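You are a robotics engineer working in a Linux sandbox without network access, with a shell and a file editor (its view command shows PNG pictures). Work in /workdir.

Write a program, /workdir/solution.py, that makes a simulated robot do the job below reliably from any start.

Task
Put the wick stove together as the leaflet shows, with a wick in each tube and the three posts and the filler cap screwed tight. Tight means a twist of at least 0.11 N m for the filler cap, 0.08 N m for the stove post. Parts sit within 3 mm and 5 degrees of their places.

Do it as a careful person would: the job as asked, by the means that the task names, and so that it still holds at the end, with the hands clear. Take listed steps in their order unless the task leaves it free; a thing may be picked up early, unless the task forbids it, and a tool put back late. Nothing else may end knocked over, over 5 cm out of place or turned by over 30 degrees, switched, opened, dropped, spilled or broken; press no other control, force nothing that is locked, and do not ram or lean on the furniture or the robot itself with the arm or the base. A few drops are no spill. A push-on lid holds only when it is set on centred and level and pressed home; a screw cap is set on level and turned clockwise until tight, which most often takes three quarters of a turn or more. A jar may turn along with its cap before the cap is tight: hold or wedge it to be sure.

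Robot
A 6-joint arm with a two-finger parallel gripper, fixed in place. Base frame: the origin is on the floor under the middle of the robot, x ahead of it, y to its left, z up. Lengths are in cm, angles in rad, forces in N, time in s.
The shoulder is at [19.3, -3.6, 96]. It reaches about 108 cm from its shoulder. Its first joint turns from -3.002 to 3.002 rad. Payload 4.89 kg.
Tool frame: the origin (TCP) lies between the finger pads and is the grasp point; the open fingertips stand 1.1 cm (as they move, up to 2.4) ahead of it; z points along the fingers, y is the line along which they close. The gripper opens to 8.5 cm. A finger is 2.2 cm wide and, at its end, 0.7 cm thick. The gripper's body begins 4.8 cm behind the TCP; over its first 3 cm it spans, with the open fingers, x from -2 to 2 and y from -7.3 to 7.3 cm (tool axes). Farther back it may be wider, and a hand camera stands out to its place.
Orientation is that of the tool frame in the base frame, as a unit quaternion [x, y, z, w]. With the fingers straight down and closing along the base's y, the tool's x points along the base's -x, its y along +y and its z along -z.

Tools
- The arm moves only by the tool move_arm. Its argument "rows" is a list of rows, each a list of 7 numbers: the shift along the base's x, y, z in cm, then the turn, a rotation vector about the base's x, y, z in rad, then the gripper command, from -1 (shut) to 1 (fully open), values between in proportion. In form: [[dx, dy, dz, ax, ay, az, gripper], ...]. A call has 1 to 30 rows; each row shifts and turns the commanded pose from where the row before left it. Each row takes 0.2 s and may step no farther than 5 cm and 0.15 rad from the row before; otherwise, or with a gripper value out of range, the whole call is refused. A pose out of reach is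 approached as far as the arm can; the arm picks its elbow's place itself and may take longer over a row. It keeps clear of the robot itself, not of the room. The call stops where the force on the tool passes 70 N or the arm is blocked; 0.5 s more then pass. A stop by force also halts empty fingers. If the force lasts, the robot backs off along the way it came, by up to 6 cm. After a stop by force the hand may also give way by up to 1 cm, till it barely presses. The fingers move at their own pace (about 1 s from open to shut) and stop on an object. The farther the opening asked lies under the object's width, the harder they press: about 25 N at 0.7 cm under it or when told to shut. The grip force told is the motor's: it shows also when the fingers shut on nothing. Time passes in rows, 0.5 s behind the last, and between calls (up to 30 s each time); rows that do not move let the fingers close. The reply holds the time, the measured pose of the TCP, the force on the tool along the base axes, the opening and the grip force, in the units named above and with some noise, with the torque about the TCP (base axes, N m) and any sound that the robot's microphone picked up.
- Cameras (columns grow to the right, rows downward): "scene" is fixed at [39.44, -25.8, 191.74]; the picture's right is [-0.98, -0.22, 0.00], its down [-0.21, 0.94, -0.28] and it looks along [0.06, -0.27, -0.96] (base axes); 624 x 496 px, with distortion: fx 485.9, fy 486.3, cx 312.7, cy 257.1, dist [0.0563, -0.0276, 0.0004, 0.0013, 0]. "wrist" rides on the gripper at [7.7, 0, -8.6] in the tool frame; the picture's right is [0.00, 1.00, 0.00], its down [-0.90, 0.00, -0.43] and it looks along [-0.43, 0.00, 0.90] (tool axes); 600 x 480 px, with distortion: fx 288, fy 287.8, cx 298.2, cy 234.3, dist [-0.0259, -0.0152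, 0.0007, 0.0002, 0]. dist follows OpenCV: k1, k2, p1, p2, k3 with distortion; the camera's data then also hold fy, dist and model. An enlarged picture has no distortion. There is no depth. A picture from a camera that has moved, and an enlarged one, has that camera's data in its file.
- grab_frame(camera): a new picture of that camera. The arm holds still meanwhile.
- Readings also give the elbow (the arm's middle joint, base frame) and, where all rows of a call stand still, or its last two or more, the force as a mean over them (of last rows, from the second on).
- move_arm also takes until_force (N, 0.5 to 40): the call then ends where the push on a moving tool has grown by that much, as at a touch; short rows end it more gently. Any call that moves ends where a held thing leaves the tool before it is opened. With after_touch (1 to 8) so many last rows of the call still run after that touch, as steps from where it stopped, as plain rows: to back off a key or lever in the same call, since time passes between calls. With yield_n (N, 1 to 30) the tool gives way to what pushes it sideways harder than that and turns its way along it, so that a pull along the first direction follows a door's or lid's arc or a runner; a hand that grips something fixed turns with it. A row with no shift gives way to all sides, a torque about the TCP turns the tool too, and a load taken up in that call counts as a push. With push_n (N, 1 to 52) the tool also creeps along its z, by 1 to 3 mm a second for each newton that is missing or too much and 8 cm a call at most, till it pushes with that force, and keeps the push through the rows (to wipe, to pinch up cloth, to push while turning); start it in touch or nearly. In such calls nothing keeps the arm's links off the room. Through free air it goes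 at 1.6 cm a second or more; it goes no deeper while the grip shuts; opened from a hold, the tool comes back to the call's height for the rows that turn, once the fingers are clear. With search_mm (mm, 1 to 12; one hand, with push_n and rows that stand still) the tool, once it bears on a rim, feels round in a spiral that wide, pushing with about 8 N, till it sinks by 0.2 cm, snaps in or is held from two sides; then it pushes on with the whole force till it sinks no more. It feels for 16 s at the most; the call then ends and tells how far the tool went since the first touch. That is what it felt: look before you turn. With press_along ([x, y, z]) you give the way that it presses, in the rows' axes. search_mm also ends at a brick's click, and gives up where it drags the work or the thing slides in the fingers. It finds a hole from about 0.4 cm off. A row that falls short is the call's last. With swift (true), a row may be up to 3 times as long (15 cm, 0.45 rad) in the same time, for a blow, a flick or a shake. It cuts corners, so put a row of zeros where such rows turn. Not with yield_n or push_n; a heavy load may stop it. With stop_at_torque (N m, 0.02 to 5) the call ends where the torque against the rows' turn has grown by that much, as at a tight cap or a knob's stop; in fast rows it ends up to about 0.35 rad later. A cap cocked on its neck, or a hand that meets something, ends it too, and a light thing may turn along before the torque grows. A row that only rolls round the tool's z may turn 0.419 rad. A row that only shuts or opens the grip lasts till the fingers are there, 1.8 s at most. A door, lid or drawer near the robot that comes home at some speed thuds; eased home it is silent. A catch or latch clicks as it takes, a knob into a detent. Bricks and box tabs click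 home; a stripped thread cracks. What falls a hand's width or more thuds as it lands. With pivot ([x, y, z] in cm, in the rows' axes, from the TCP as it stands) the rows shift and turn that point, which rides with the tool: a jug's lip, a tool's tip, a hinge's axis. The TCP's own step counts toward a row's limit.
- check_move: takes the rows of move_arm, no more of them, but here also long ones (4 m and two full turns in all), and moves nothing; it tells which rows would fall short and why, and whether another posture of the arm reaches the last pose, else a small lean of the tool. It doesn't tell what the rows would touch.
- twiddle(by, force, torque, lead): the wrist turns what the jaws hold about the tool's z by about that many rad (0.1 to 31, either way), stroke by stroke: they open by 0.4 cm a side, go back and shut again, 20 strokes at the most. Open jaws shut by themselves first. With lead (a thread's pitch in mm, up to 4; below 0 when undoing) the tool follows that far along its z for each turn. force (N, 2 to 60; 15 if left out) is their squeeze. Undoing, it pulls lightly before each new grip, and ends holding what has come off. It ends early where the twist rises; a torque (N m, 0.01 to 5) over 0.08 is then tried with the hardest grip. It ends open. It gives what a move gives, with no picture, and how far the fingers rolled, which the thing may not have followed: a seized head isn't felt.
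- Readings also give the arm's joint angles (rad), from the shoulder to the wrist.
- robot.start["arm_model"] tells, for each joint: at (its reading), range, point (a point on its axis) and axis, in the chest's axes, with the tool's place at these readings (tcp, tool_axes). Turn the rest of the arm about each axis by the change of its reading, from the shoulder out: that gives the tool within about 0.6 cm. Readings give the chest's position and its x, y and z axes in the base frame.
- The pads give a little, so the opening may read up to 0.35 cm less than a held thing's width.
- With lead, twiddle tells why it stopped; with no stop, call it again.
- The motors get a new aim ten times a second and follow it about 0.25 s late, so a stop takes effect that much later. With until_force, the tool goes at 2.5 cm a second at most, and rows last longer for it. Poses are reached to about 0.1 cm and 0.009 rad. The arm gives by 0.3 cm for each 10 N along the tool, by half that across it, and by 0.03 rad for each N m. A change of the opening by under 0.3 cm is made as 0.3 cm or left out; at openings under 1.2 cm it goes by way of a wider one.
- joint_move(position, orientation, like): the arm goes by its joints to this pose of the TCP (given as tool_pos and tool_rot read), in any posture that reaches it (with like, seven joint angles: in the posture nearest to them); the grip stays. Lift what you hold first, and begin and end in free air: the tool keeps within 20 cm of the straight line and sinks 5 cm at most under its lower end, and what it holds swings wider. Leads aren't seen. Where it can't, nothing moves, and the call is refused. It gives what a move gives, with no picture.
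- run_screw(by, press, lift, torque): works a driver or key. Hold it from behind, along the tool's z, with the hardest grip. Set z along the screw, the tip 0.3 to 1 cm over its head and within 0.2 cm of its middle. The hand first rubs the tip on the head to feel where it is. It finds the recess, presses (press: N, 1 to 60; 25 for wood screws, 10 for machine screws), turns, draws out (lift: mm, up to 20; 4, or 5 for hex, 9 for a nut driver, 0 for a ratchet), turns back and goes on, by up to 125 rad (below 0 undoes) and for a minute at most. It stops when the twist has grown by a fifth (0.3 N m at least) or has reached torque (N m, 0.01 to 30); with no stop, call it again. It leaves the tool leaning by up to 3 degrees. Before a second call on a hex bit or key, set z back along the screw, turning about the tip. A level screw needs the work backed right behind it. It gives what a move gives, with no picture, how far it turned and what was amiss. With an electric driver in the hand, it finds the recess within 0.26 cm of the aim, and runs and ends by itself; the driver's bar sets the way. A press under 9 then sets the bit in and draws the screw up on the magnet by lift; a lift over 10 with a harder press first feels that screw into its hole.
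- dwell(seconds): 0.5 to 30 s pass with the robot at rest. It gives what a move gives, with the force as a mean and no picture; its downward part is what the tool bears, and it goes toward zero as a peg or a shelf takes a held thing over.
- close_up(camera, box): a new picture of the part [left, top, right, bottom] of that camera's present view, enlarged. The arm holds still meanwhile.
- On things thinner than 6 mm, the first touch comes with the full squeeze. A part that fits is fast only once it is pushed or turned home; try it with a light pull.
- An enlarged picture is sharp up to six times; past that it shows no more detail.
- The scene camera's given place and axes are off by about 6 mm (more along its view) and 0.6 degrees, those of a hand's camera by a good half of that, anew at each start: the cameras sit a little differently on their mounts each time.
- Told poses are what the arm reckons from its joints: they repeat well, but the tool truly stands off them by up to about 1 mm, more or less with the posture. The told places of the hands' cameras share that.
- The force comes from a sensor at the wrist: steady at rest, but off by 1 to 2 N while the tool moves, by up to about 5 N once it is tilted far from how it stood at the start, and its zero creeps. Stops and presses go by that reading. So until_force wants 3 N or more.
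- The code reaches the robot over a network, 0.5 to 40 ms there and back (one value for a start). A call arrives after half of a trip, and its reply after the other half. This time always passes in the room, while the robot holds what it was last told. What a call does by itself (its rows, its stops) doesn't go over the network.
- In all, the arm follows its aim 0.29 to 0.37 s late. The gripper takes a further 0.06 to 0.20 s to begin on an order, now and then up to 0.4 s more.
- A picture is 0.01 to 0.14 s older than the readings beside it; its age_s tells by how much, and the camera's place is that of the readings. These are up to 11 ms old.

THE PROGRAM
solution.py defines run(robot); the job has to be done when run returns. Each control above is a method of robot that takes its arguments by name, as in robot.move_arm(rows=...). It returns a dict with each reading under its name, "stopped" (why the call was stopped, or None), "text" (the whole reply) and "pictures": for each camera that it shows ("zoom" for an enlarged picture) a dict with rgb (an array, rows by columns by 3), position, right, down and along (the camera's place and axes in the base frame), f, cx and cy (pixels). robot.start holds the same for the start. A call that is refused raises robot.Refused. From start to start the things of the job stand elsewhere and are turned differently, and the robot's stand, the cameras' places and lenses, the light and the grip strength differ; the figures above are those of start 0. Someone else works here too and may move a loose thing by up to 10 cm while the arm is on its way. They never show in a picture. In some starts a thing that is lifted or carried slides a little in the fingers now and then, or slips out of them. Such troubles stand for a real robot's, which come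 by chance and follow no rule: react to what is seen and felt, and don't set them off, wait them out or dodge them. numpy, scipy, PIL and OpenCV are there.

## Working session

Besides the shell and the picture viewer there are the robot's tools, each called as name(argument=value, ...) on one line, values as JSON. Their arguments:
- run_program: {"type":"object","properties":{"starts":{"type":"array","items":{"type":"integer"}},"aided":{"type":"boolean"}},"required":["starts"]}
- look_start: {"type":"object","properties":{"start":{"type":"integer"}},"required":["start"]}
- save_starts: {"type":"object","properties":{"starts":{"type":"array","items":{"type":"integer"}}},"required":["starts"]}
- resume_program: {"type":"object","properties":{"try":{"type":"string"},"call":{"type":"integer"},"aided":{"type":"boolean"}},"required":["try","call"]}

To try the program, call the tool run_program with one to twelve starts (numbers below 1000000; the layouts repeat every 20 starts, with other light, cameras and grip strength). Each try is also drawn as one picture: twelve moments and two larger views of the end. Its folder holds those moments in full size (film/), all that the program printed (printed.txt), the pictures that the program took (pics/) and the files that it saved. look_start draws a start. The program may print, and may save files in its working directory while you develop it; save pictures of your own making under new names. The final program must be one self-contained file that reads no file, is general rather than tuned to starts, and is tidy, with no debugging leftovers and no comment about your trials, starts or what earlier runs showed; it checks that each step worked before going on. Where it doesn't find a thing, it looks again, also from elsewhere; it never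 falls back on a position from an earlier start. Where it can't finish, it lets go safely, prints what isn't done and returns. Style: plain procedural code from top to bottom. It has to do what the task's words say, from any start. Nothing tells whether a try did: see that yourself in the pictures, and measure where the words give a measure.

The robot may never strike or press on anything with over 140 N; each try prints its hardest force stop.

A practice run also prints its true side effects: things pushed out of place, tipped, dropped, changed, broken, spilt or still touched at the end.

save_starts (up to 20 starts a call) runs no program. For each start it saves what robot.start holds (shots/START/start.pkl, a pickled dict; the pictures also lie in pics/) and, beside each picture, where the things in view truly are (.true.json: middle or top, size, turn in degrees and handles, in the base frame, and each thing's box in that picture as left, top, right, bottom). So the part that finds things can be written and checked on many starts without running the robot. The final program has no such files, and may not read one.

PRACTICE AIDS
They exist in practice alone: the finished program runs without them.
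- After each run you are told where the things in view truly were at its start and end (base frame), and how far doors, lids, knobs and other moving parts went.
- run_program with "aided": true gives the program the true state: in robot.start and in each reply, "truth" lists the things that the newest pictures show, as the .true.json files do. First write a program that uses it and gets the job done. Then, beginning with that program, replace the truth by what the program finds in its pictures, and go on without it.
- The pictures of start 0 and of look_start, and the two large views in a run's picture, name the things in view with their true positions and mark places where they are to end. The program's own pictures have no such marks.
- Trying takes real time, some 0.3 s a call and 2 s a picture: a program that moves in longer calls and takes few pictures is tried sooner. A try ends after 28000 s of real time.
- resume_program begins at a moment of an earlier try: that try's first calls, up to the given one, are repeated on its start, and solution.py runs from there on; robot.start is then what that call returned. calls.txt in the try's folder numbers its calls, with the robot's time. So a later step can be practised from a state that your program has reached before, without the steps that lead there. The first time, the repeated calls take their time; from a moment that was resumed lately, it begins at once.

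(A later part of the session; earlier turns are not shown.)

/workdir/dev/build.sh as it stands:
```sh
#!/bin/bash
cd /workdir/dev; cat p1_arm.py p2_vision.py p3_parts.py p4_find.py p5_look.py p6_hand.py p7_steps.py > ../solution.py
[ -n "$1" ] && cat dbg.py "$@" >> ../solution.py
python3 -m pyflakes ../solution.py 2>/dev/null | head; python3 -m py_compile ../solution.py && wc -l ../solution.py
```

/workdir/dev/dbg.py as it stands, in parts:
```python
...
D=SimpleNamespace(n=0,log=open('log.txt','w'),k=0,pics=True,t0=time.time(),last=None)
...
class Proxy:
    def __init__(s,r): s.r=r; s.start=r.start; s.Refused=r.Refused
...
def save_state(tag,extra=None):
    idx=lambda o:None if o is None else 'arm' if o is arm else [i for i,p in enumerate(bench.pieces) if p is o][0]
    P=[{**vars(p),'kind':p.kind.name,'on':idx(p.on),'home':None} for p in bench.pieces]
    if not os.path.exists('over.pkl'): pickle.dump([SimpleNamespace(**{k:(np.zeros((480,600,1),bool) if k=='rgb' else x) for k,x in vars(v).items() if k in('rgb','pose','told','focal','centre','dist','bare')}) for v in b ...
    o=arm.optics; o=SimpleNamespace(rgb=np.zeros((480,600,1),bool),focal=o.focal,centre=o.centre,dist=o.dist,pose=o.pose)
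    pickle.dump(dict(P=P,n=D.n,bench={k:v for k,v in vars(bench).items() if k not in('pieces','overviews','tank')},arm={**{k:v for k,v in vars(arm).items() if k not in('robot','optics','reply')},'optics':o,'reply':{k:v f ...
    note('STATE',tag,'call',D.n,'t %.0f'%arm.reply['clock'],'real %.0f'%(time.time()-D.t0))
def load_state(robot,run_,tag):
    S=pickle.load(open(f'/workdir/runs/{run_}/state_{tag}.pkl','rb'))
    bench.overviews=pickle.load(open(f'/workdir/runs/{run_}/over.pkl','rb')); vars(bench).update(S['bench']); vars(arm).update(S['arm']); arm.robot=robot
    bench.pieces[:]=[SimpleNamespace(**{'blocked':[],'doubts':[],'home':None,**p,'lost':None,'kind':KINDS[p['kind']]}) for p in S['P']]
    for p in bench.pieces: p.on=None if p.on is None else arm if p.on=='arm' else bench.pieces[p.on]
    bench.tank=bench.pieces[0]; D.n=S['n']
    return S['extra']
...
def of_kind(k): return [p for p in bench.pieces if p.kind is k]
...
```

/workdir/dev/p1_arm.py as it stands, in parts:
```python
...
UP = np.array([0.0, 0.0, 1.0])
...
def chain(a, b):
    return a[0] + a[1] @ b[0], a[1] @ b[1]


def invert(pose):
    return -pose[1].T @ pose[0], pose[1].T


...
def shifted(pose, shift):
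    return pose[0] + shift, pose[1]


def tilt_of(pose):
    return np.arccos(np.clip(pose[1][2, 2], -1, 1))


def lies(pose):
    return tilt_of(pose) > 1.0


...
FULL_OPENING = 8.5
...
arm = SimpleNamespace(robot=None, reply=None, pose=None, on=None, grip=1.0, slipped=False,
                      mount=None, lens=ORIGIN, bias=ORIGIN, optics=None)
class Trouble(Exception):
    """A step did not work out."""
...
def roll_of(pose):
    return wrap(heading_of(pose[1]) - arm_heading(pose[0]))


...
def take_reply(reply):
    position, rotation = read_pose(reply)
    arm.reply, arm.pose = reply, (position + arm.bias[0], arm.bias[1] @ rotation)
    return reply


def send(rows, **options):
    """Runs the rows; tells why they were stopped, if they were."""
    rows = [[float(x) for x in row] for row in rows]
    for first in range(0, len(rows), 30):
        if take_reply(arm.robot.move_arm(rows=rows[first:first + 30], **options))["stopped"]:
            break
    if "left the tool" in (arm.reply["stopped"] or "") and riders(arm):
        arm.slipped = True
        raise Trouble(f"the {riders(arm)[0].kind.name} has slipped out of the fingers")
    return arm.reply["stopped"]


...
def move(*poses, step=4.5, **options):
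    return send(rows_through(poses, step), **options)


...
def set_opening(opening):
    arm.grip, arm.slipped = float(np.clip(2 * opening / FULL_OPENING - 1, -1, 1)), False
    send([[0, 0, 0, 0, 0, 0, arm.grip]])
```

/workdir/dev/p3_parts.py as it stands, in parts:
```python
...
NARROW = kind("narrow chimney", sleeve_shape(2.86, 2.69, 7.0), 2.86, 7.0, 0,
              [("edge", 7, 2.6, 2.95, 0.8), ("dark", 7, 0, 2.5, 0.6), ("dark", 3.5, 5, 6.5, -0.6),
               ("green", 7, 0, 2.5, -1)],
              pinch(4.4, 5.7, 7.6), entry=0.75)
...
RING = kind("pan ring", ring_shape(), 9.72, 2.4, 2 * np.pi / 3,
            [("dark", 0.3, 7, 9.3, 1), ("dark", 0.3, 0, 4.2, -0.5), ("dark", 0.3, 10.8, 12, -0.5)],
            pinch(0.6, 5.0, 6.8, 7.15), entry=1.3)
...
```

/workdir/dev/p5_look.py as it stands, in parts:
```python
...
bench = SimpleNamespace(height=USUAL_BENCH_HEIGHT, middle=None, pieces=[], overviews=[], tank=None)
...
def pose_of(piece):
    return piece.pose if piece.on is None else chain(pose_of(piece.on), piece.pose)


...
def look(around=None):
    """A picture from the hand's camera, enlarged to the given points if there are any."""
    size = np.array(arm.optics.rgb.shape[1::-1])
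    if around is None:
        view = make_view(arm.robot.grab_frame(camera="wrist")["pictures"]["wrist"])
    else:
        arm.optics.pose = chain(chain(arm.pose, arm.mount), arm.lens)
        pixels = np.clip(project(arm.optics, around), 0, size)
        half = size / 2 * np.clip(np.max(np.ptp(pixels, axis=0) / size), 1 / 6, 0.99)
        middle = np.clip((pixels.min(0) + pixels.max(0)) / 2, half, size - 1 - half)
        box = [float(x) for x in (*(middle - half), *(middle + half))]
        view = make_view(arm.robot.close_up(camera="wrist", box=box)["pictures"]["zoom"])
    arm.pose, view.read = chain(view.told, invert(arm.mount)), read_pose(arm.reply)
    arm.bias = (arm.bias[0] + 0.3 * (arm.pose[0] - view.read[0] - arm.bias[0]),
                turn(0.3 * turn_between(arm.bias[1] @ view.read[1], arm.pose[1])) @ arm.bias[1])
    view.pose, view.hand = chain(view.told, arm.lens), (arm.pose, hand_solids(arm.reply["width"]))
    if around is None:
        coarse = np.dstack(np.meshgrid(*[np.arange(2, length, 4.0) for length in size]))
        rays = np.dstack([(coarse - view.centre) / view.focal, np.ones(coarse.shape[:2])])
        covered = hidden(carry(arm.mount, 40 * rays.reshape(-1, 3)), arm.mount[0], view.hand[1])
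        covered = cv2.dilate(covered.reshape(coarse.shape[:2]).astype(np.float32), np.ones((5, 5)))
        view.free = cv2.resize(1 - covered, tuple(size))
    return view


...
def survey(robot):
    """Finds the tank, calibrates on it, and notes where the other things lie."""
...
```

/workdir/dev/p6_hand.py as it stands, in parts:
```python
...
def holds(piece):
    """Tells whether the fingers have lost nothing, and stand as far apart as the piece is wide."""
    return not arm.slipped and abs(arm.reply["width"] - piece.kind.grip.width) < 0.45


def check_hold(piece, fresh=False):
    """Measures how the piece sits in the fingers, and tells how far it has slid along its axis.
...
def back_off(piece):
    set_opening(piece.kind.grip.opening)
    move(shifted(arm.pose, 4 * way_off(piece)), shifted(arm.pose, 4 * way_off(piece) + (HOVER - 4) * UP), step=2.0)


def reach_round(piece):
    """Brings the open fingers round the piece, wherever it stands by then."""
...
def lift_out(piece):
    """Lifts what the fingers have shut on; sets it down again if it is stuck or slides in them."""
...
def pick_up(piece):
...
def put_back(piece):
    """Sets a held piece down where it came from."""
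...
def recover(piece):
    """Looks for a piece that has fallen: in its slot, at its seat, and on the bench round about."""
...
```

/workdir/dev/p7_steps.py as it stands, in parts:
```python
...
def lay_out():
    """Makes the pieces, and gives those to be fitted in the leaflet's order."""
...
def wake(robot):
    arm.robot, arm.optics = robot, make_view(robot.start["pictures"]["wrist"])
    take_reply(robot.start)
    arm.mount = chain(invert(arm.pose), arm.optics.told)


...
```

```bash
cd /workdir; cat >> dev/dbg.py <<'E'
def resume_at(robot,run_,done):
    """state of a survey-only run, with the first `done` steps taken as fitted"""
    robot=Proxy(robot); steps=lay_out(); idx=[[k for k,p in enumerate(bench.pieces) if p is s][0] for s in steps]
    load_state(robot,run_,'survey')
    for i,s in zip(idx,steps): bench.pieces[i].seat=s.seat
    for i in idx[:done]: p=bench.pieces[i]; p.on,p.pose=bench.tank,p.seat
    take_reply(robot.start) if 'tool_pos' in robot.start else take_reply(robot.dwell(seconds=.5))
    arm.grip=float(np.clip(2*arm.reply['width']/FULL_OPENING-1,-1,1))
    return [bench.pieces[i] for i in idx[done:]]
E
cat > dev/e61.py <<'E'
def run(robot):
    robot=Proxy(robot); D.pics=False
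    left=lay_out(); wake(robot); survey(robot); save_state('survey')
E
cat > dev/e62.py <<'E'
def run(robot):
    p=resume_at(robot,'057_start74',17)[0]; k=p.kind
    for i in range(6):
            try:
                reach_round(p); set_opening(0)
                r=arm.reply; print(k.name,i,'t %.0f'%r['clock'],'w',r['width'],'f',r['finger_force'],'F',r['ft_force'],'lean %.2f'%np.arccos(min(1,-arm.pose[1][2,2])),end=' ')
                ok=lift_out(p); r=arm.reply; print('lifted',ok,'w',r['width'],'f',r['finger_force'],'F',r['ft_force'],'T',r['wrist_torque'],end=' ')
                if not ok: back_off(p); print(); continue
                h=arm.pose
                for j in range(3):
                    move(shifted(h,2*UP),h,step=.7); s=check_hold(p); print('%.2f/%.3f/%.2f'%(s,tilt_of(pose_of(p)),arm.reply['width']),end=' ')
                stand,pose=p.home; hand=chain(pose,invert(p.pose)); move(shifted(hand,-.3*UP),step=.2,until_force=4); p.on,p.pose=p.home; back_off(p); print()
            except Trouble as t:
                r=arm.reply; print('   at t %.0f'%r['clock'],r['tool_pos'],r['width'],r['finger_force'],r['stopped'])
                if p.on is arm: p.on,p.pose=p.home; back_off(p)
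E
dev/build.sh e61.py
```

```text
1625 ../solution.py
```

run_program(starts=[69,70])

```text
start 69: the program ran to its end; ended at 52 s after 32 calls; force stops 0; side effects: none; picture: runs/058_start69/film.png
truly, at the start (base frame, cm): stove tank middle [58.8, -58.6, 77.6], turned -132.0 degrees; burner plate middle [80.2, -46.9, 74.4], turned -128.0 degrees; stiff wick middle [73.1, -32.0, 76.3], turned -143.0 degrees; stiff wick middle [70.3, -34.2, 76.3], turned -143.0 degrees; stiff wick middle [67.4, -36.4, 76.3], turned -143.0 degrees; stiff wick middle [64.5, -38.6, 76.3], turned -143.0 degrees; stiff wick middle [75.4, -35.0, 76.3], turned -143.0 degrees; stiff wick middle [72.6, -37.2, 76.3], turned -143.0 degrees; stiff wick middle [69.7, -39.4, 76.3], turned -143.0 degrees; stiff wick middle [66.8, -41.6, 76.3], turned -143.0 degrees; narrow chimney middle [78.4, -24.4, 76.5], turned 145.0 degrees; middle chimney middle [44.3, -73.9, 77.4], turned -150.0 degrees; green jacket middle [39.4, -93.4, 78.3], turned -103.0 degrees; flame spreader middle [26.5, -83.9, 74.5], turned -132.0 degrees; pan ring middle [94.2, -33.4, 74.2], turned -41.0 degrees; filler cap middle [33.8, -61.8, 73.8], turned 39.0 degrees
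truly, at the end (base frame, cm): stove tank middle [58.8, -58.6, 77.6], turned -132.0 degrees; burner plate middle [80.2, -46.9, 74.4], turned -128.0 degrees; stiff wick middle [73.1, -32.0, 76.3], turned -143.0 degrees; stiff wick middle [70.3, -34.2, 76.3], turned -143.0 degrees; stiff wick middle [67.4, -36.4, 76.3], turned -143.0 degrees; stiff wick middle [64.5, -38.6, 76.3], turned -143.0 degrees; stiff wick middle [75.4, -35.0, 76.3], turned -143.0 degrees; stiff wick middle [72.6, -37.2, 76.3], turned -143.0 degrees; stiff wick middle [69.7, -39.4, 76.3], turned -143.0 degrees; stiff wick middle [66.8, -41.6, 76.3], turned -143.0 degrees; narrow chimney middle [78.4, -24.4, 76.5], turned 145.0 degrees; middle chimney middle [44.3, -73.9, 77.4], turned -150.0 degrees; green jacket middle [39.4, -93.4, 78.3], turned -103.0 degrees; flame spreader middle [26.5, -83.9, 74.5], turned -132.0 degrees; pan ring middle [94.2, -33.4, 74.2], turned -41.0 degrees; filler cap middle [33.8, -61.8, 73.8], turned 39.0 degrees

start 70: the program ran to its end; ended at 55 s after 39 calls; force stops 0; side effects: none; picture: runs/058_start70/film.png
truly, at the start (base frame, cm): stove tank middle [52.7, -55.0, 77.6], turned -128.0 degrees; burner plate middle [69.7, -42.7, 74.4], turned -149.0 degrees; stiff wick middle [60.9, -25.3, 76.3], turned -130.0 degrees; stiff wick middle [58.6, -28.1, 76.3], turned -130.0 degrees; stiff wick middle [56.2, -30.8, 76.3], turned -130.0 degrees; stiff wick middle [53.9, -33.6, 76.3], turned -130.0 degrees; stiff wick middle [63.8, -27.8, 76.3], turned -130.0 degrees; stiff wick middle [61.5, -30.5, 76.3], turned -130.0 degrees; stiff wick middle [59.1, -33.3, 76.3], turned -130.0 degrees; stiff wick middle [56.8, -36.0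, 76.3], turned -130.0 degrees; narrow chimney middle [73.7, -15.5, 76.5], turned 95.0 degrees; middle chimney middle [51.6, -83.2, 77.4], turned -155.0 degrees; green jacket middle [25.6, -89.1, 78.3], turned -50.0 degrees; flame spreader middle [14.5, -75.8, 74.5], turned 137.0 degrees; pan ring middle [86.2, -30.8, 74.2], turned -119.0 degrees; filler cap middle [48.4, -72.2, 73.8], turned -9.0 degrees
truly, at the end (base frame, cm): stove tank middle [52.7, -55.0, 77.6], turned -128.0 degrees; burner plate middle [69.7, -42.7, 74.4], turned -149.0 degrees; stiff wick middle [60.9, -25.3, 76.3], turned -130.0 degrees; stiff wick middle [58.6, -28.1, 76.3], turned -130.0 degrees; stiff wick middle [56.2, -30.8, 76.3], turned -130.0 degrees; stiff wick middle [53.9, -33.6, 76.3], turned -130.0 degrees; stiff wick middle [63.8, -27.8, 76.3], turned -130.0 degrees; stiff wick middle [61.5, -30.5, 76.3], turned -130.0 degrees; stiff wick middle [59.1, -33.3, 76.3], turned -130.0 degrees; stiff wick middle [56.8, -36.0, 76.3], turned -130.0 degrees; narrow chimney middle [73.7, -15.5, 76.5], turned 95.0 degrees; middle chimney middle [51.6, -83.2, 77.4], turned -155.0 degrees; green jacket middle [25.6, -89.1, 78.3], turned -50.0 degrees; flame spreader middle [14.5, -75.8, 74.5], turned 137.0 degrees; pan ring middle [86.2, -30.8, 74.2], turned -119.0 degrees; filler cap middle [48.4, -72.2, 73.8], turned -9.0 degrees
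```

```bash
cd /workdir; dev/build.sh e62.py
```

```text
1637 ../solution.py
```

resume_program(try="056_start74", call=563)

```text
start 74: the program ran to its end; ended at 1347 s after 86 calls; force stops 0; side effects: none; picture: runs/059_start74/film.png
truly, at the start (base frame, cm): stove tank middle [40.6, -49.6, 77.6], turned -138.0 degrees; burner plate middle [61.6, -40.2, 74.4], turned 60.0 degrees; stiff wick middle [49.3, -21.8, 76.3], turned -133.0 degrees; stiff wick middle [46.8, -24.4, 76.3], turned -133.0 degrees; stiff wick middle [44.4, -27.1, 76.3], turned -133.0 degrees; stiff wick middle [41.9, -29.7, 76.3], turned -133.0 degrees; stiff wick middle [52.1, -24.4, 76.3], turned -133.0 degrees; stiff wick middle [49.6, -27.0, 76.3], turned -133.0 degrees; stiff wick middle [47.2, -29.7, 76.3], turned -133.0 degrees; stiff wick middle [44.7, -32.3, 76.3], turned -133.0 degrees; narrow chimney middle [62.2, -12.2, 76.5], turned -29.0 degrees; middle chimney middle [29.0, -68.1, 77.4], turned -107.0 degrees; green jacket middle [40.4, -78.5, 78.3], turned 29.0 degrees; flame spreader middle [5.0, -73.3, 74.5], turned -33.0 degrees; pan ring middle [74.6, -22.5, 74.2], turned -40.0 degrees; filler cap middle [11.9, -56.7, 73.8], turned 47.0 degrees
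truly, at the end (base frame, cm): stove tank middle [40.6, -49.6, 77.6], turned -138.0 degrees; burner plate middle [40.6, -49.7, 82.4], turned 42.0 degrees; stiff wick middle [44.0, -48.3, 81.8], turned 10.0 degrees; narrow chimney middle [40.5, -49.6, 84.9], turned -110.0 degrees; middle chimney middle [40.5, -49.5, 85.8], turned -48.0 degrees; green jacket middle [40.6, -49.7, 86.7], turned 115.0 degrees; flame spreader middle [40.5, -49.6, 89.1], turned -125.0 degrees; pan ring middle [74.8, -22.4, 74.2], turned -40.0 degrees; filler cap middle [35.2, -43.7, 80.1], turned 4.0 degrees; stove post middle [43.1, -41.8, 86.7], turned -152.0 degrees; stove post middle [46.1, -55.6, 86.7], turned 107.0 degrees; stove post middle [32.6, -51.3, 86.7], turned -25.0 degrees; wick block middle [47.0, -27.0, 74.3], turned -133.0 degrees; folded small t-shirt middle [87.7, -0.4, 76.1], turned -134.0 degrees; folded small t-shirt middle [87.8, -0.1, 74.0], turned -136.0 degrees; leaflet middle [74.9, -64.5, 86.3], turned -143.0 degrees
pan ring 0 t 1196 w 5.0 f 40.4 F [0.5, 0.4, 0.1] lean 0.01 [46] the pan ring has slipped out of the fingers
   at t 1198 [81.72, -23.65, 79.7] 0.68 0.9 stopped in row 9: the held thing left the tool; the commanded pose is now the measured one
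pan ring 1 t 1220 w 5.0 f 40.7 F [-0.5, 0.8, -0.2] lean 0.01 [57] the pan ring has slipped out of the fingers
   at t 1222 [81.85, -23.63, 78.87] 0.32 1.1 stopped in row 8: the held thing left the tool; the commanded pose is now the measured one
pan ring 2 t 1244 w 5.0 f 39.9 F [-0.5, 0.8, 0.6] lean 0.00 lifted True w 5.0 f 40.1 F [-0.7, 1.1, -5.0] T [-0.39, 0.09, 0.02] -0.02/0.010/5.00 [71] the pan ring has slipped out of the fingers
   at t 1251 [70.36, -27.9, 79.64] 3.51 1.2 stopped in row 6: the held thing left the tool; the commanded pose is now the measured one
pan ring 3 t 1274 w 5.0 f 40.1 F [-2.0, -0.4, 1.9] lean 0.00 lifted True w 5.0 f 40.5 F [-0.4, 1.0, -5.2] T [-0.38, 0.13, 0.01] -0.04/0.010/5.00 0.00/0.010/5.00 -0.00/0.010/5.00 
pan ring 4 t 1307 w 5.0 f 39.6 F [-0.3, 1.6, 0.6] lean 0.00 lifted True w 5.0 f 39.6 F [-0.4, 0.9, -4.6] T [-0.36, 0.14, 0.01] -0.03/0.010/5.00 -0.02/0.011/5.00 0.00/0.011/5.00 [110] the pan ring has slipped out of the fingers
   at t 1318 [70.44, -27.73, 78.3] 1.27 0.8 stopped in row 10: the held thing left the tool; the commanded pose is now the measured one
pan ring 5 t 1341 w 5.0 f 39.7 F [-0.2, 2.6, -0.4] lean 0.10 [123] the pan ring has slipped out of the fingers
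   at t 1344 [70.35, -27.61, 79.38] 0.68 1.0 stopped in row 9: the held thing left the tool; the commanded pose is now the measured one
```

```bash
cd /workdir; cat > dev/e63.py <<'E'
def run(robot):
    p=resume_at(robot,'057_start74',17)[0]; k=p.kind; D.pics=False
    for tips,op in ((.15,0),(.15,0),(.15,0),(.15,0),(.6,4.7),(.6,4.7),(.6,4.7),(.6,4.7),(.6,0),(.6,0)):
            k.grip.tips=tips
            try:
                reach_round(p); set_opening(op)
                r=arm.reply; print(tips,op,'t %.0f'%r['clock'],'w',r['width'],'f',r['finger_force'],'F',r['ft_force'],'lean %.2f'%np.arccos(min(1,-arm.pose[1][2,2])),end=' ')
                ok=lift_out(p); r=arm.reply; print('lifted',ok,'w',r['width'],'f',r['finger_force'],end=' ')
                if not ok: back_off(p); print(); continue
                h=arm.pose
                for j in range(4):
                    move(shifted(h,2*UP),h,step=.7); s=check_hold(p); print('%.2f/%.3f/%.2f'%(s,tilt_of(pose_of(p)),arm.reply['width']),end=' ')
                stand,pose=p.home; hand=chain(pose,invert(p.pose)); move(shifted(hand,-.3*UP),step=.2,until_force=4); p.on,p.pose=p.home; back_off(p); print()
            except Trouble as t:
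                r=arm.reply; print('   at t %.0f'%r['clock'],r['tool_pos'],r['width'],r['finger_force'],r['stopped'])
                if p.on is arm: p.on,p.pose=p.home; back_off(p)
E
dev/build.sh e63.py
```

```text
1638 ../solution.py
```

resume_program(try="056_start74", call=563)

```text
start 74: the program ran to its end; ended at 1545 s after 212 calls; force stops 0; side effects: none; picture: runs/060_start74/film.png
truly, at the start (base frame, cm): stove tank middle [40.6, -49.6, 77.6], turned -138.0 degrees; burner plate middle [61.6, -40.2, 74.4], turned 60.0 degrees; stiff wick middle [49.3, -21.8, 76.3], turned -133.0 degrees; stiff wick middle [46.8, -24.4, 76.3], turned -133.0 degrees; stiff wick middle [44.4, -27.1, 76.3], turned -133.0 degrees; stiff wick middle [41.9, -29.7, 76.3], turned -133.0 degrees; stiff wick middle [52.1, -24.4, 76.3], turned -133.0 degrees; stiff wick middle [49.6, -27.0, 76.3], turned -133.0 degrees; stiff wick middle [47.2, -29.7, 76.3], turned -133.0 degrees; stiff wick middle [44.7, -32.3, 76.3], turned -133.0 degrees; narrow chimney middle [62.2, -12.2, 76.5], turned -29.0 degrees; middle chimney middle [29.0, -68.1, 77.4], turned -107.0 degrees; green jacket middle [40.4, -78.5, 78.3], turned 29.0 degrees; flame spreader middle [5.0, -73.3, 74.5], turned -33.0 degrees; pan ring middle [74.6, -22.5, 74.2], turned -40.0 degrees; filler cap middle [11.9, -56.7, 73.8], turned 47.0 degrees
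truly, at the end (base frame, cm): stove tank middle [40.6, -49.6, 77.6], turned -138.0 degrees; burner plate middle [40.6, -49.7, 82.4], turned 42.0 degrees; stiff wick middle [44.0, -48.3, 81.8], turned 10.0 degrees; narrow chimney middle [40.5, -49.6, 84.9], turned -110.0 degrees; middle chimney middle [40.5, -49.5, 85.8], turned -48.0 degrees; green jacket middle [40.6, -49.7, 86.7], turned 115.0 degrees; flame spreader middle [40.5, -49.6, 89.1], turned -125.0 degrees; pan ring middle [74.8, -22.8, 74.2], turned -38.0 degrees; filler cap middle [35.2, -43.7, 80.1], turned 4.0 degrees; stove post middle [43.1, -41.8, 86.7], turned -152.0 degrees; stove post middle [46.1, -55.6, 86.7], turned 107.0 degrees; stove post middle [32.6, -51.3, 86.7], turned -25.0 degrees; folded small t-shirt middle [87.7, -0.4, 76.1], turned -134.0 degrees; folded small t-shirt middle [87.8, -0.1, 74.0], turned -136.0 degrees; wick block middle [47.0, -27.0, 74.3], turned -133.0 degrees; leaflet middle [74.9, -64.5, 86.3], turned -143.0 degrees
0.15 0 t 1197 w 5.0 f 40.1 F [-0.2, 0.9, 0.6] lean 0.01 lifted True w 5.0 f 39.8 -0.03/0.005/5.00 -0.03/0.005/5.00 0.00/0.005/5.00 -0.00/0.005/5.00 
0.15 0 t 1236 w 5.0 f 40.6 F [-1.3, 2.4, 0.3] lean 0.00 lifted True w 5.0 f 40.2 -0.05/0.007/5.00 -0.01/0.006/5.00 -0.01/0.005/5.00 0.00/0.004/5.00 
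0.15 0 t 1271 w 5.0 f 40.2 F [-2.0, 0.8, 0.1] lean 0.01 lifted True w 5.0 f 40.0 -0.06/0.010/5.00 -0.01/0.008/5.00 -0.01/0.011/5.00 0.00/0.010/5.00 
0.15 0 t 1308 w 5.0 f 40.5 F [0.3, 0.9, 2.7] lean 0.00 lifted True w 5.0 f 40.2 -0.04/0.003/5.00 -0.01/0.003/5.00 -0.00/0.003/5.00 -0.00/0.003/5.00 
0.6 4.7 t 1346 w 5.0 f 19.6 F [-1.5, 1.2, 0.6] lean 0.01 lifted True w 5.0 f 20.4 -0.04/0.010/5.00 0.00/0.010/5.00 -0.00/0.011/5.00 -0.00/0.011/5.00 
0.6 4.7 t 1381 w 5.0 f 19.5 F [-0.5, 1.5, -0.2] lean 0.00 lifted True w 5.0 f 19.7 -0.03/0.005/5.00 -0.02/0.005/5.00 0.01/0.005/5.00 -0.00/0.005/5.00 
0.6 4.7 t 1419 w 5.0 f 19.8 F [-0.6, 0.7, 0.2] lean 0.00 lifted True w 5.0 f 20.2 -0.03/0.005/5.00 -0.02/0.005/5.00 0.00/0.005/5.00 -0.00/0.005/5.00 
0.6 4.7 t 1454 w 5.0 f 20.3 F [-1.4, 1.3, -0.2] lean 0.01 lifted True w 5.0 f 20.0 -0.03/0.011/5.00 -0.00/0.011/5.00 0.00/0.011/5.00 -0.01/0.012/5.00 
0.6 0 t 1490 w 5.0 f 39.9 F [-0.8, 1.3, -0.6] lean 0.00 lifted True w 5.0 f 40.3 -0.07/0.010/5.00 -0.01/0.009/5.00 -0.01/0.008/5.00 0.01/0.008/5.00 
0.6 0 t 1527 w 5.0 f 40.1 F [-1.0, 0.9, -0.7] lean 0.00 lifted True w 5.0 f 40.3 -0.05/0.005/5.00 -0.02/0.004/5.00 -0.01/0.003/5.00 0.01/0.004/5.00
```

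```bash
cd /workdir; sed -i 's/for tips,op in (.*):/for tips,op in ((.6,0),(.15,0),(.6,4.7))*5:/; s/for j in range(4)/for j in range(3)/' dev/e63.py; dev/build.sh e63.py
```

```text
1638 ../solution.py
```

resume_program(try="056_start74", call=563)

```text
start 74: the program ran to its end; ended at 1705 s after 277 calls; force stops 0; side effects: none; picture: runs/061_start74/film.png
truly, at the start (base frame, cm): stove tank middle [40.6, -49.6, 77.6], turned -138.0 degrees; burner plate middle [61.6, -40.2, 74.4], turned 60.0 degrees; stiff wick middle [49.3, -21.8, 76.3], turned -133.0 degrees; stiff wick middle [46.8, -24.4, 76.3], turned -133.0 degrees; stiff wick middle [44.4, -27.1, 76.3], turned -133.0 degrees; stiff wick middle [41.9, -29.7, 76.3], turned -133.0 degrees; stiff wick middle [52.1, -24.4, 76.3], turned -133.0 degrees; stiff wick middle [49.6, -27.0, 76.3], turned -133.0 degrees; stiff wick middle [47.2, -29.7, 76.3], turned -133.0 degrees; stiff wick middle [44.7, -32.3, 76.3], turned -133.0 degrees; narrow chimney middle [62.2, -12.2, 76.5], turned -29.0 degrees; middle chimney middle [29.0, -68.1, 77.4], turned -107.0 degrees; green jacket middle [40.4, -78.5, 78.3], turned 29.0 degrees; flame spreader middle [5.0, -73.3, 74.5], turned -33.0 degrees; pan ring middle [74.6, -22.5, 74.2], turned -40.0 degrees; filler cap middle [11.9, -56.7, 73.8], turned 47.0 degrees
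truly, at the end (base frame, cm): stove tank middle [40.6, -49.6, 77.6], turned -138.0 degrees; burner plate middle [40.6, -49.7, 82.4], turned 42.0 degrees; stiff wick middle [44.0, -48.3, 81.8], turned 10.0 degrees; narrow chimney middle [40.5, -49.6, 84.9], turned -110.0 degrees; middle chimney middle [40.5, -49.5, 85.8], turned -48.0 degrees; green jacket middle [40.6, -49.7, 86.7], turned 115.0 degrees; flame spreader middle [40.5, -49.6, 89.1], turned -125.0 degrees; pan ring middle [75.1, -22.7, 74.2], turned -37.0 degrees; filler cap middle [35.2, -43.7, 80.1], turned 4.0 degrees; stove post middle [43.1, -41.8, 86.7], turned -152.0 degrees; stove post middle [46.1, -55.6, 86.7], turned 107.0 degrees; stove post middle [32.6, -51.3, 86.7], turned -25.0 degrees; wick block middle [47.0, -27.0, 74.3], turned -133.0 degrees; folded small t-shirt middle [87.7, -0.4, 76.1], turned -134.0 degrees; folded small t-shirt middle [87.8, -0.1, 74.0], turned -136.0 degrees; leaflet middle [74.9, -64.5, 86.3], turned -143.0 degrees
0.6 0 t 1196 w 5.0 f 40.3 F [-0.2, 0.8, 1.2] lean 0.00 lifted True w 5.0 f 39.9 -0.06/0.006/5.00 -0.01/0.005/5.00 -0.01/0.005/5.00 
0.15 0 t 1232 w 5.0 f 40.3 F [0.8, 1.4, 1.9] lean 0.01 lifted True w 5.0 f 40.1 -0.06/0.007/5.00 -0.01/0.006/5.00 0.00/0.006/5.00 
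0.6 4.7 t 1266 w 5.0 f 19.8 F [-1.6, 1.7, 0.2] lean 0.01 lifted True w 5.0 f 20.5 -0.04/0.013/5.00 0.00/0.012/5.00 -0.00/0.021/5.00 
0.6 0 t 1299 w 5.0 f 40.8 F [-0.7, 0.9, -0.5] lean 0.00 lifted True w 5.0 f 40.2 -0.06/0.006/5.00 -0.02/0.005/5.00 0.00/0.004/5.00 
0.15 0 t 1334 w 5.0 f 40.1 F [-0.4, 1.0, -0.3] lean 0.00 lifted True w 5.0 f 39.7 -0.06/0.004/5.00 -0.01/0.004/5.00 -0.01/0.004/5.00 
0.6 4.7 t 1372 w 5.0 f 20.0 F [0.3, 0.9, -0.3] lean 0.01 lifted True w 5.0 f 19.5 0.01/0.021/5.00 -0.00/0.022/5.00 0.00/0.021/5.00 
0.6 0 t 1405 w 5.0 f 39.9 F [0.1, 1.4, -0.4] lean 0.00 lifted True w 5.0 f 39.8 -0.03/0.011/5.00 0.00/0.011/5.00 [167] the pan ring has slipped out of the fingers
   at t 1414 [70.56, -28.32, 79.64] 3.97 0.1 stopped in row 6: the held thing left the tool; the commanded pose is now the measured one
0.15 0 t 1437 w 5.0 f 40.4 F [-0.9, 0.9, -0.1] lean 0.00 lifted True w 5.0 f 40.3 -0.05/0.003/5.00 -0.01/0.004/5.00 -0.01/0.004/5.00 
0.6 4.7 t 1473 w 5.0 f 19.5 F [-0.8, 1.6, -0.5] lean 0.01 lifted True w 5.0 f 19.6 -0.01/0.019/5.00 -0.00/0.008/5.00 -0.00/0.017/5.00 
0.6 0 t 1506 w 5.0 f 39.6 F [-1.5, 1.6, 0.8] lean 0.00 lifted True w 5.0 f 39.8 -0.04/0.007/5.00 -0.01/0.007/5.00 -0.00/0.007/5.00 
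0.15 0 t 1544 w 5.0 f 40.3 F [-0.2, 1.2, -0.5] lean 0.01 lifted True w 5.0 f 40.0 -0.05/0.005/5.00 -0.02/0.004/5.00 0.01/0.004/5.00 
0.6 4.7 t 1580 w 5.0 f 19.4 F [-0.3, 1.5, -0.4] lean 0.00 lifted True w 5.0 f 20.6 -0.01/0.015/5.00 -0.00/0.015/5.00 -0.00/0.015/5.00 
0.6 0 t 1614 w 5.0 f 40.2 F [-1.4, 1.4, -0.2] lean 0.00 lifted True w 5.0 f 39.7 -0.03/0.008/5.00 -0.00/0.007/5.00 -0.00/0.008/5.00 
0.15 0 t 1650 w 5.0 f 39.7 F [-0.3, 0.3, -0.3] lean 0.00 lifted True w 5.0 f 39.6 -0.04/0.005/5.00 -0.00/0.007/5.00 0.00/0.008/5.00 
0.6 4.7 t 1688 w 5.0 f 20.5 F [-1.1, 0.3, -0.3] lean 0.00 lifted True w 5.0 f 20.3 -0.02/0.016/5.00 0.00/0.016/5.00 0.00/0.016/5.00
```

```bash
cd /workdir; cat > dev/e63.py <<'E'
def trial(p,tips,op,n=3):
    k=p.kind; k.grip.tips=tips; out=''
    try:
        reach_round(p); set_opening(op); r=arm.reply
        pose=chain(invert(arm.pose),pose_of(p))
        out='%.2f %.1f f%.0f x%.2f y%.2f z%.2f lean%.2f roll%.1f '%(tips,op,r['finger_force'],*pose[0],np.arccos(min(1,-arm.pose[1][2,2])),roll_of(arm.pose))
        if not holds(p) or not lift_out(p): back_off(p); return out+'NOT LIFTED'
        h=arm.pose
        for j in range(n):
            move(shifted(h,2*UP),h,step=.7); s=check_hold(p); out+='.' if abs(s)<.15 else '(%.2f)'%s
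        stand,pose=p.home; hand=chain(pose,invert(p.pose)); move(shifted(hand,-.3*UP),step=.2,until_force=4); p.on,p.pose=p.home; back_off(p)
    except Trouble as t:
        r=arm.reply; out+=' OUT z%.1f w%.1f %s'%(r['tool_pos'][2],r['width'],(r['stopped'] or str(t))[:18])
        if p.on is arm: p.on,p.pose=p.home; back_off(p)
    return out
Trouble.__init__=lambda s,*a:Exception.__init__(s,*a)
E
cat > dev/e64.py <<'E'
def run(robot):
    p=resume_at(robot,'057_start74',17)[0]; D.pics=False
    for tips,op in ((.6,0),)*16: print(trial(p,tips,op))
E
dev/build.sh e63.py e64.py
```

```text
1641 ../solution.py
```

resume_program(try="056_start74", call=563)

```text
start 74: the program ran to its end; ended at 1726 s after 300 calls; force stops 0; side effects: none; picture: runs/062_start74/film.png
truly, at the start (base frame, cm): stove tank middle [40.6, -49.6, 77.6], turned -138.0 degrees; burner plate middle [61.6, -40.2, 74.4], turned 60.0 degrees; stiff wick middle [49.3, -21.8, 76.3], turned -133.0 degrees; stiff wick middle [46.8, -24.4, 76.3], turned -133.0 degrees; stiff wick middle [44.4, -27.1, 76.3], turned -133.0 degrees; stiff wick middle [41.9, -29.7, 76.3], turned -133.0 degrees; stiff wick middle [52.1, -24.4, 76.3], turned -133.0 degrees; stiff wick middle [49.6, -27.0, 76.3], turned -133.0 degrees; stiff wick middle [47.2, -29.7, 76.3], turned -133.0 degrees; stiff wick middle [44.7, -32.3, 76.3], turned -133.0 degrees; narrow chimney middle [62.2, -12.2, 76.5], turned -29.0 degrees; middle chimney middle [29.0, -68.1, 77.4], turned -107.0 degrees; green jacket middle [40.4, -78.5, 78.3], turned 29.0 degrees; flame spreader middle [5.0, -73.3, 74.5], turned -33.0 degrees; pan ring middle [74.6, -22.5, 74.2], turned -40.0 degrees; filler cap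 middle [11.9, -56.7, 73.8], turned 47.0 degrees
truly, at the end (base frame, cm): stove tank middle [40.6, -49.6, 77.6], turned -138.0 degrees; burner plate middle [40.6, -49.7, 82.4], turned 42.0 degrees; stiff wick middle [44.0, -48.3, 81.8], turned 10.0 degrees; narrow chimney middle [40.5, -49.6, 84.9], turned -110.0 degrees; middle chimney middle [40.5, -49.5, 85.8], turned -48.0 degrees; green jacket middle [40.6, -49.7, 86.7], turned 115.0 degrees; flame spreader middle [40.5, -49.6, 89.1], turned -125.0 degrees; pan ring middle [75.2, -22.4, 74.2], turned -39.0 degrees; filler cap middle [35.2, -43.7, 80.1], turned 4.0 degrees; stove post middle [43.1, -41.8, 86.7], turned -152.0 degrees; stove post middle [46.1, -55.6, 86.7], turned 107.0 degrees; stove post middle [32.6, -51.3, 86.7], turned -25.0 degrees; wick block middle [47.0, -27.0, 74.3], turned -133.0 degrees; folded small t-shirt middle [87.7, -0.4, 76.1], turned -134.0 degrees; folded small t-shirt middle [87.8, -0.1, 74.0], turned -136.0 degrees; leaflet middle [74.9, -64.5, 86.3], turned -143.0 degrees
0.60 0.0 f40 x0.01 y7.13 z2.67 lean0.00 roll1.9 ...
0.60 0.0 f40 x0.04 y7.19 z2.65 lean0.01 roll1.9 ...
0.60 0.0 f41 x-0.06 y7.16 z2.60 lean0.00 roll1.9 ...
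0.60 0.0 f40 x0.07 y7.10 z2.69 lean0.00 roll1.9 ...
0.60 0.0 f40 x0.04 y7.15 z2.74 lean0.00 roll-0.1 ...
0.60 0.0 f40 x0.10 y7.10 z2.77 lean0.01 roll-0.1 ...
0.60 0.0 f40 x-0.02 y7.20 z2.69 lean0.01 roll-0.1 ...
0.60 0.0 f40 x-0.02 y7.19 z2.68 lean0.01 roll-0.1 ...
0.60 0.0 f40 x-0.00 y7.12 z2.73 lean0.00 roll-0.1 ...
0.60 0.0 f40 x-0.06 y7.12 z2.70 lean0.00 roll-0.1  OUT z78.8 w0.7 stopped in row 8: 
0.60 0.0 f40 x0.03 y7.13 z2.72 lean0.01 roll-0.1 ...
0.60 0.0 f41 x-0.05 y7.16 z2.69 lean0.00 roll-0.1 ...
0.60 0.0 f40 x-0.02 y7.17 z2.61 lean0.01 roll-0.1  OUT z79.6 w0.9 stopped in row 9: 
0.60 0.0 f41 x-0.00 y7.13 z2.69 lean0.00 roll-0.1 ...
0.60 0.0 f39 x0.03 y7.14 z2.75 lean0.00 roll-0.1 ...
0.60 0.0 f40 x-0.05 y7.13 z2.77 lean0.00 roll-0.1 ...
```

```bash
cd /workdir; cat runs/056_start74/calls.txt | awk '{print $4}' | sed 's/move_arm/m/; s/close_up/Z/; s/grab_frame/W/; s/twiddle/T/' | tr -d '\n' | fold -w 150; echo; grep -E "TROUBLE|check_hold|PLAN" runs/059_start74/log.txt | cut -c1-170 | head -40; cat dev/slides.py
```

```text
mWmWmWmmmZmmmmZmmmmZmmmmZmmZmmmZmmmZmmmmZmmmZmmmmmmmZmmmmZZmZZmmmZmmmmTmmZZmmmZmmmmmmmZmmmmZZmZZmmZmmmZZmmmZmmmmmmZmmmmZZmZZmmZmmmZZmmmZmmmmmmmZmmmmZZ
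mZZmmZmmmZZmmmZmmmmZmmmmZZmZZmmZmmmZZmmmZmmmmmmZmmmmZZmZZmmZmmmZZmmmZmmmmmmmZmmmmZZmZZmmZmmmZZmmmZmmmmmmmZmmmmZZmZZmmZmmmZZmmmZmmmmZmmmmZZmZZmmZmmmZZm
mmZmmmmmmmZmmmmZZmZZmmZmmmZZmmmZmmmmmmmZWZmmmZmmmmmZmmmmZZmZZmmZmmmZZmmmZmmmmmmmZmmmmZZmZZmmZmmmZZmmmZmmmmmmZmmmmZZmZZmmmmmmZmmmmZZmmmZmmmmZmmmmZZmZZm
mmmmmZmmmmZZmmmZmmmmmZmmmmZZmZZmZZmmmZmmmTmmZZmmmZmmmmmZmmmmmZZmZZmmmZmmTTmmZZmmmZmmmmmmmZmmmmZZmZZmmmZmmmTTmmZZmmmZmmmmmmmmmWmWmWmZmmZmmmmmmmWmWmWmZm
mZmmmmZmmmWmWmWmZmmZmmmmZmmmWmWmWmZmmZmmmmmZmm
[39] PLAN_GRASP pan ring [ 81.789 -23.75   75.557] lean 0.00 roll 1.87
[46] TROUBLE the pan ring has slipped out of the fingers
[48] PLAN_GRASP pan ring [ 81.767 -23.55   75.557] lean 0.00 roll 1.87
[57] TROUBLE the pan ring has slipped out of the fingers
[59] PLAN_GRASP pan ring [ 70.281 -27.725  75.557] lean 0.00 roll -0.10
[68]   fit#4 check_hold pan ring q=0.87 n=290 [ 75.004 -22.367  76.853] d [-0.015 -0.001 -0.068] [-0.007 -0.004 -0.002] tilt 0.009
[70]   fit#5 check_hold pan ring q=0.88 n=291 [ 75.048 -22.375  76.913] d [ 0.007 -0.002 -0.01 ] [ 0.002 -0.001  0.   ] tilt 0.010
[71] TROUBLE the pan ring has slipped out of the fingers
[73] PLAN_GRASP pan ring [ 70.411 -27.849  75.557] lean 0.00 roll -0.10
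[85]   fit#7 check_hold pan ring q=0.87 n=290 [ 75.027 -22.241  76.824] d [ 0.002  0.002 -0.083] [-0.008 -0.003 -0.003] tilt 0.009
[87]   fit#8 check_hold pan ring q=0.87 n=291 [ 75.093 -22.204  76.856] d [ 0.004 -0.002 -0.022] [ 0.002 -0.003  0.001] tilt 0.010
[89]   fit#9 check_hold pan ring q=0.89 n=291 [ 74.993 -22.331  76.79 ] d [0.002 0.001 0.006] [ 0.001 -0.     0.   ] tilt 0.010
[91]   fit#10 check_hold pan ring q=0.89 n=291 [ 74.984 -22.187  76.822] d [ 0.001  0.001 -0.001] [ 0. -0.  0.] tilt 0.010
[94] PLAN_GRASP pan ring [ 70.451 -27.743  75.557] lean 0.00 roll -0.10
[103]   fit#12 check_hold pan ring q=0.87 n=290 [ 74.982 -22.165  76.816] d [ 0.004  0.001 -0.075] [-0.007 -0.005 -0.001] tilt 0.009
[105]   fit#13 check_hold pan ring q=0.87 n=291 [ 75.032 -22.172  76.883] d [ 0.005  0.002 -0.014] [ 0.003 -0.003  0.001] tilt 0.010
[107]   fit#14 check_hold pan ring q=0.87 n=291 [ 74.992 -22.172  76.841] d [-0.     0.    -0.008] [ 0.001 -0.001  0.   ] tilt 0.011
[109]   fit#15 check_hold pan ring q=0.88 n=291 [ 74.941 -22.139  76.841] d [0.006 0.    0.002] [ 0.  0. -0.] tilt 0.011
[110] TROUBLE the pan ring has slipped out of the fingers
[112] PLAN_GRASP pan ring [ 70.366 -27.563  75.656] lean 0.10 roll -0.10
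[123] TROUBLE the pan ring has slipped out of the fingers
import sys,glob,re
import numpy as np
for pat in sys.argv[1:]:
  for d in sorted(glob.glob(f'/workdir/runs/{pat}*')):
    G={};out=[];k=0
    for l in open(d+'/log.txt'):
        m=re.search(r'\[(\d+)\]\s+fit#(\d+) check_hold (.*) q=(\S+) n=\d+ \[(.*?)\] d \[(.*?)\]',l)
        if 'PLAN_GRASP' in l: k=int(l[1:l.index(']')])
        if m: G.setdefault((int(m.group(1)),m.group(3),k),[]).append((float(m.group(4)),np.array(m.group(5).split(),float),np.array(m.group(6).split(),float)))
        if 'slipped out' in l or 'has left' in l: out.append(l.strip()[:45])
    seen={}
    for (n,name,k),v in G.items():
        seen[k]=seen.get(k,0)+1
        b=max(v,key=lambda x:x[0]); dz=b[1][2]-(v[0][1][2]+v[0][2][2])
        if abs(dz)>.25 and b[0]>.36: out.append(f'[{n}] {name} look{seen[k]} {dz:.2f} q{b[0]}')
    print(d.split('/')[-1],'; '.join(out))
```

```bash
cd /workdir; python3 dev/slides.py 026 032 040 042 053 055 | cut -c1-260; for d in runs/{026,032,040,042,053,055}_*; do grep -B40 -E "TROUBLE.*(slipped out|has left)" $d/log.txt | grep -E "PLAN_GRASP|left the tool" | awk -v d=$d '/PLAN_GRASP/{p=$0} /left the tool/{print d, p, "|", $1,$3,$4,$5,$6,$7,$8,$9; }' | sed 's/runs\///; s/PLAN_GRASP//; s/move_arm//' | cut -c1-170; done
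```

```text
026_start10 
026_start15 
026_start4 [556] TROUBLE the pan ring has left the finge; [550] pan ring look1 -1.79 q0.37
026_start5 
032_start11 [407] TROUBLE the green jacket has left the f; [407] green jacket look1 -0.86 q0.39
032_start12 
032_start13 
032_start14 
032_start16 
032_start17 
032_start18 
032_start19 
032_start6 [550] pan ring look2 -0.45 q0.76
032_start7 [343] narrow chimney look1 -1.42 q0.94; [377] flame spreader look2 -0.50 q0.88
032_start8 [544] pan ring look2 -0.49 q0.86
032_start9 [334] TROUBLE the narrow chimney has slipped ; [434] TROUBLE the green jacket has slipped ou
040_start20 
040_start21 [318] TROUBLE the narrow chimney has slipped 
040_start22 
040_start23 [540] post look2 -0.30 q0.87
040_start24 
040_start27 
040_start29 
040_start30 [456] TROUBLE the post has slipped out of the; [336] narrow chimney look2 -0.53 q0.86
040_start31 [322] TROUBLE the narrow chimney has slipped 
040_start34 
040_start35 
040_start38 [175] TROUBLE the wick has slipped out of the; [418] middle chimney look2 -0.62 q0.97
042_start25 
042_start26 [552] TROUBLE the pan ring has slipped out of
042_start28 
042_start32 
042_start33 [368] TROUBLE the flame spreader has slipped 
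042_start36 [379] TROUBLE the flame spreader has slipped ; [423] TROUBLE the middle chimney has slipped 
042_start37 
042_start39 [453] TROUBLE the green jacket has slipped ou
042_start44 
042_start49 [329] TROUBLE the narrow chimney has slipped 
042_start51 
042_start54 
053_start40 
053_start41 
053_start42 [141] TROUBLE the wick has slipped out of the
053_start43 [543] pan ring look2 -0.67 q0.79
053_start45 [581] post look1 -1.00 q0.82
053_start46 
053_start47 [95] TROUBLE the burner plate has slipped out; [476] post look1 -0.80 q0.76
053_start48 
053_start50 
053_start52 [546] pan ring look2 -0.50 q0.82
053_start53 
053_start55 
055_start56 
055_start57 
055_start58 [419] green jacket look2 -0.27 q0.74
055_start59 
055_start60 
055_start61 [376] TROUBLE the flame spreader has slipped 
055_start62 [84] TROUBLE the burner plate has slipped out; [593] TROUBLE the pan ring has slipped out of
055_start63 
055_start64 [542] pan ring look2 -0.76 q0.84
055_start65 [441] post look1 -0.80 q0.8
055_start66 [556] pan ring look1 -1.92 q0.55
055_start67 
026_start4 [541]  pan ring [ 84.786 -29.664  75.575] lean 0.00 roll 1.53 | [549] {'until_force': 8} 9 z 79.60 F [0.5,
032_start9 [323]  narrow chimney [ 78.457 -24.429  79.207] lean 0.00 roll 0.18 | [334] {'until_force': 8} 9 z 83.30 F [0.4,
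032_start9 [422]  green jacket [ 33.741 -93.191  84.493] lean 0.40 roll -0.07 | [434] {} 14 z 105.70 F [0.5, 0.1,
040_start21 [305]  narrow chimney [ 77.523 -18.021  79.307] lean 0.10 roll 0.43 | [318] {} 3 z 94.52 F [0.5, 0.0,
040_start30 [446]  post [ 23.792 -71.246  86.605] lean 0.00 roll -0.06 | [456] {} 5 z 104.24 F [0.1, 0.0,
040_start31 [309]  narrow chimney [ 69.784 -18.612  79.148] lean 0.00 roll 0.49 | [322] {} 3 z 94.42 F [0.0, 0.0,
040_start38 [164]  wick [ 66.709 -38.845  79.998] lean 0.00 roll 1.70 | [175] {'until_force': 8} 9 z 83.15 F [0.1,
042_start26 [542]  pan ring [ 87.408 -30.922  75.595] lean 0.00 roll -0.44 | [552] {} 30 z 92.88 F [-0.1, 0.9,
042_start33 [357]  flame spreader [ 12.158 -72.573  76.75 ] lean 0.00 roll -0.69 | [368] {'until_force': 8} 9 z 79.32 F [0.3,
042_start36 [368]  flame spreader [ 19.219 -84.64   76.905] lean 0.00 roll -0.52 | [379] {} 23 z 95.99 F [-0.3, -0.2,
042_start36 [412]  middle chimney [ 40.795 -70.519  82.095] lean 0.00 roll 1.28 | [423] {'until_force': 8} 9 z 86.21 F [-0.1,
042_start39 [441]  green jacket [ 59.38  -50.668  92.877] lean 0.70 roll 1.79 | [453] {} 14 z 99.70 F [0.1, 0.0,
042_start49 [317]  narrow chimney [ 78.43  -24.484  79.197] lean 0.00 roll 0.24 | [329] {} 17 z 87.33 F [-0.3, 0.1,
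053_start42 [130]  wick [ 59.733 -28.365  79.926] lean 0.00 roll 1.27 | [141] {} 16 z 90.34 F [0.7, -0.6,
053_start47 [83]  burner plate [ 80.72  -46.069  76.668] lean 0.00 roll 0.23 | [95] {} 16 z 86.87 F [-0.2, 0.5,
055_start61 [363]  flame spreader [ 26.563 -75.78   76.864] lean 0.00 roll -0.09 | [376] {} 23 z 88.21 F [-0.8, -0.1,
055_start62 [73]  burner plate [ 78.674 -43.628  76.553] lean 0.00 roll 0.72 | [84] {'until_force': 8} 9 z 79.06 F [0.1,
055_start62 [582]  pan ring [ 94.51  -23.766  75.602] lean 0.10 roll -0.55 | [593] {} 30 z 84.53 F [-0.4, 0.0,
```

```bash
cd /workdir; python3 - <<'E'
s=open('dev/e63.py').read()
s=s.replace("if p.on is arm: p.on,p.pose=p.home; back_off(p)","if p.on is arm and p.kind is RING: p.on,p.pose=p.home; back_off(p)\n        elif p.on is arm:\n            recover(p)\n            if lies(p.pose): out+=' LIES'; pick_up(p); put_back(p)")
s=s.replace("move(shifted(h,2*UP),h,step=.7)","move(shifted(h,-2*UP),h,step=.7)")
open('dev/e63.py','w').write(s)
E
cat > dev/e64.py <<'E'
def run(robot):
    robot=Proxy(robot); D.pics=False
    left=lay_out(); wake(robot); survey(robot); p=of_kind(NARROW)[0]
    for tips,op in ((4.4,0),)*12: print(trial(p,tips,op))
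E
dev/build.sh e63.py e64.py
```

```text
1645 ../solution.py
```

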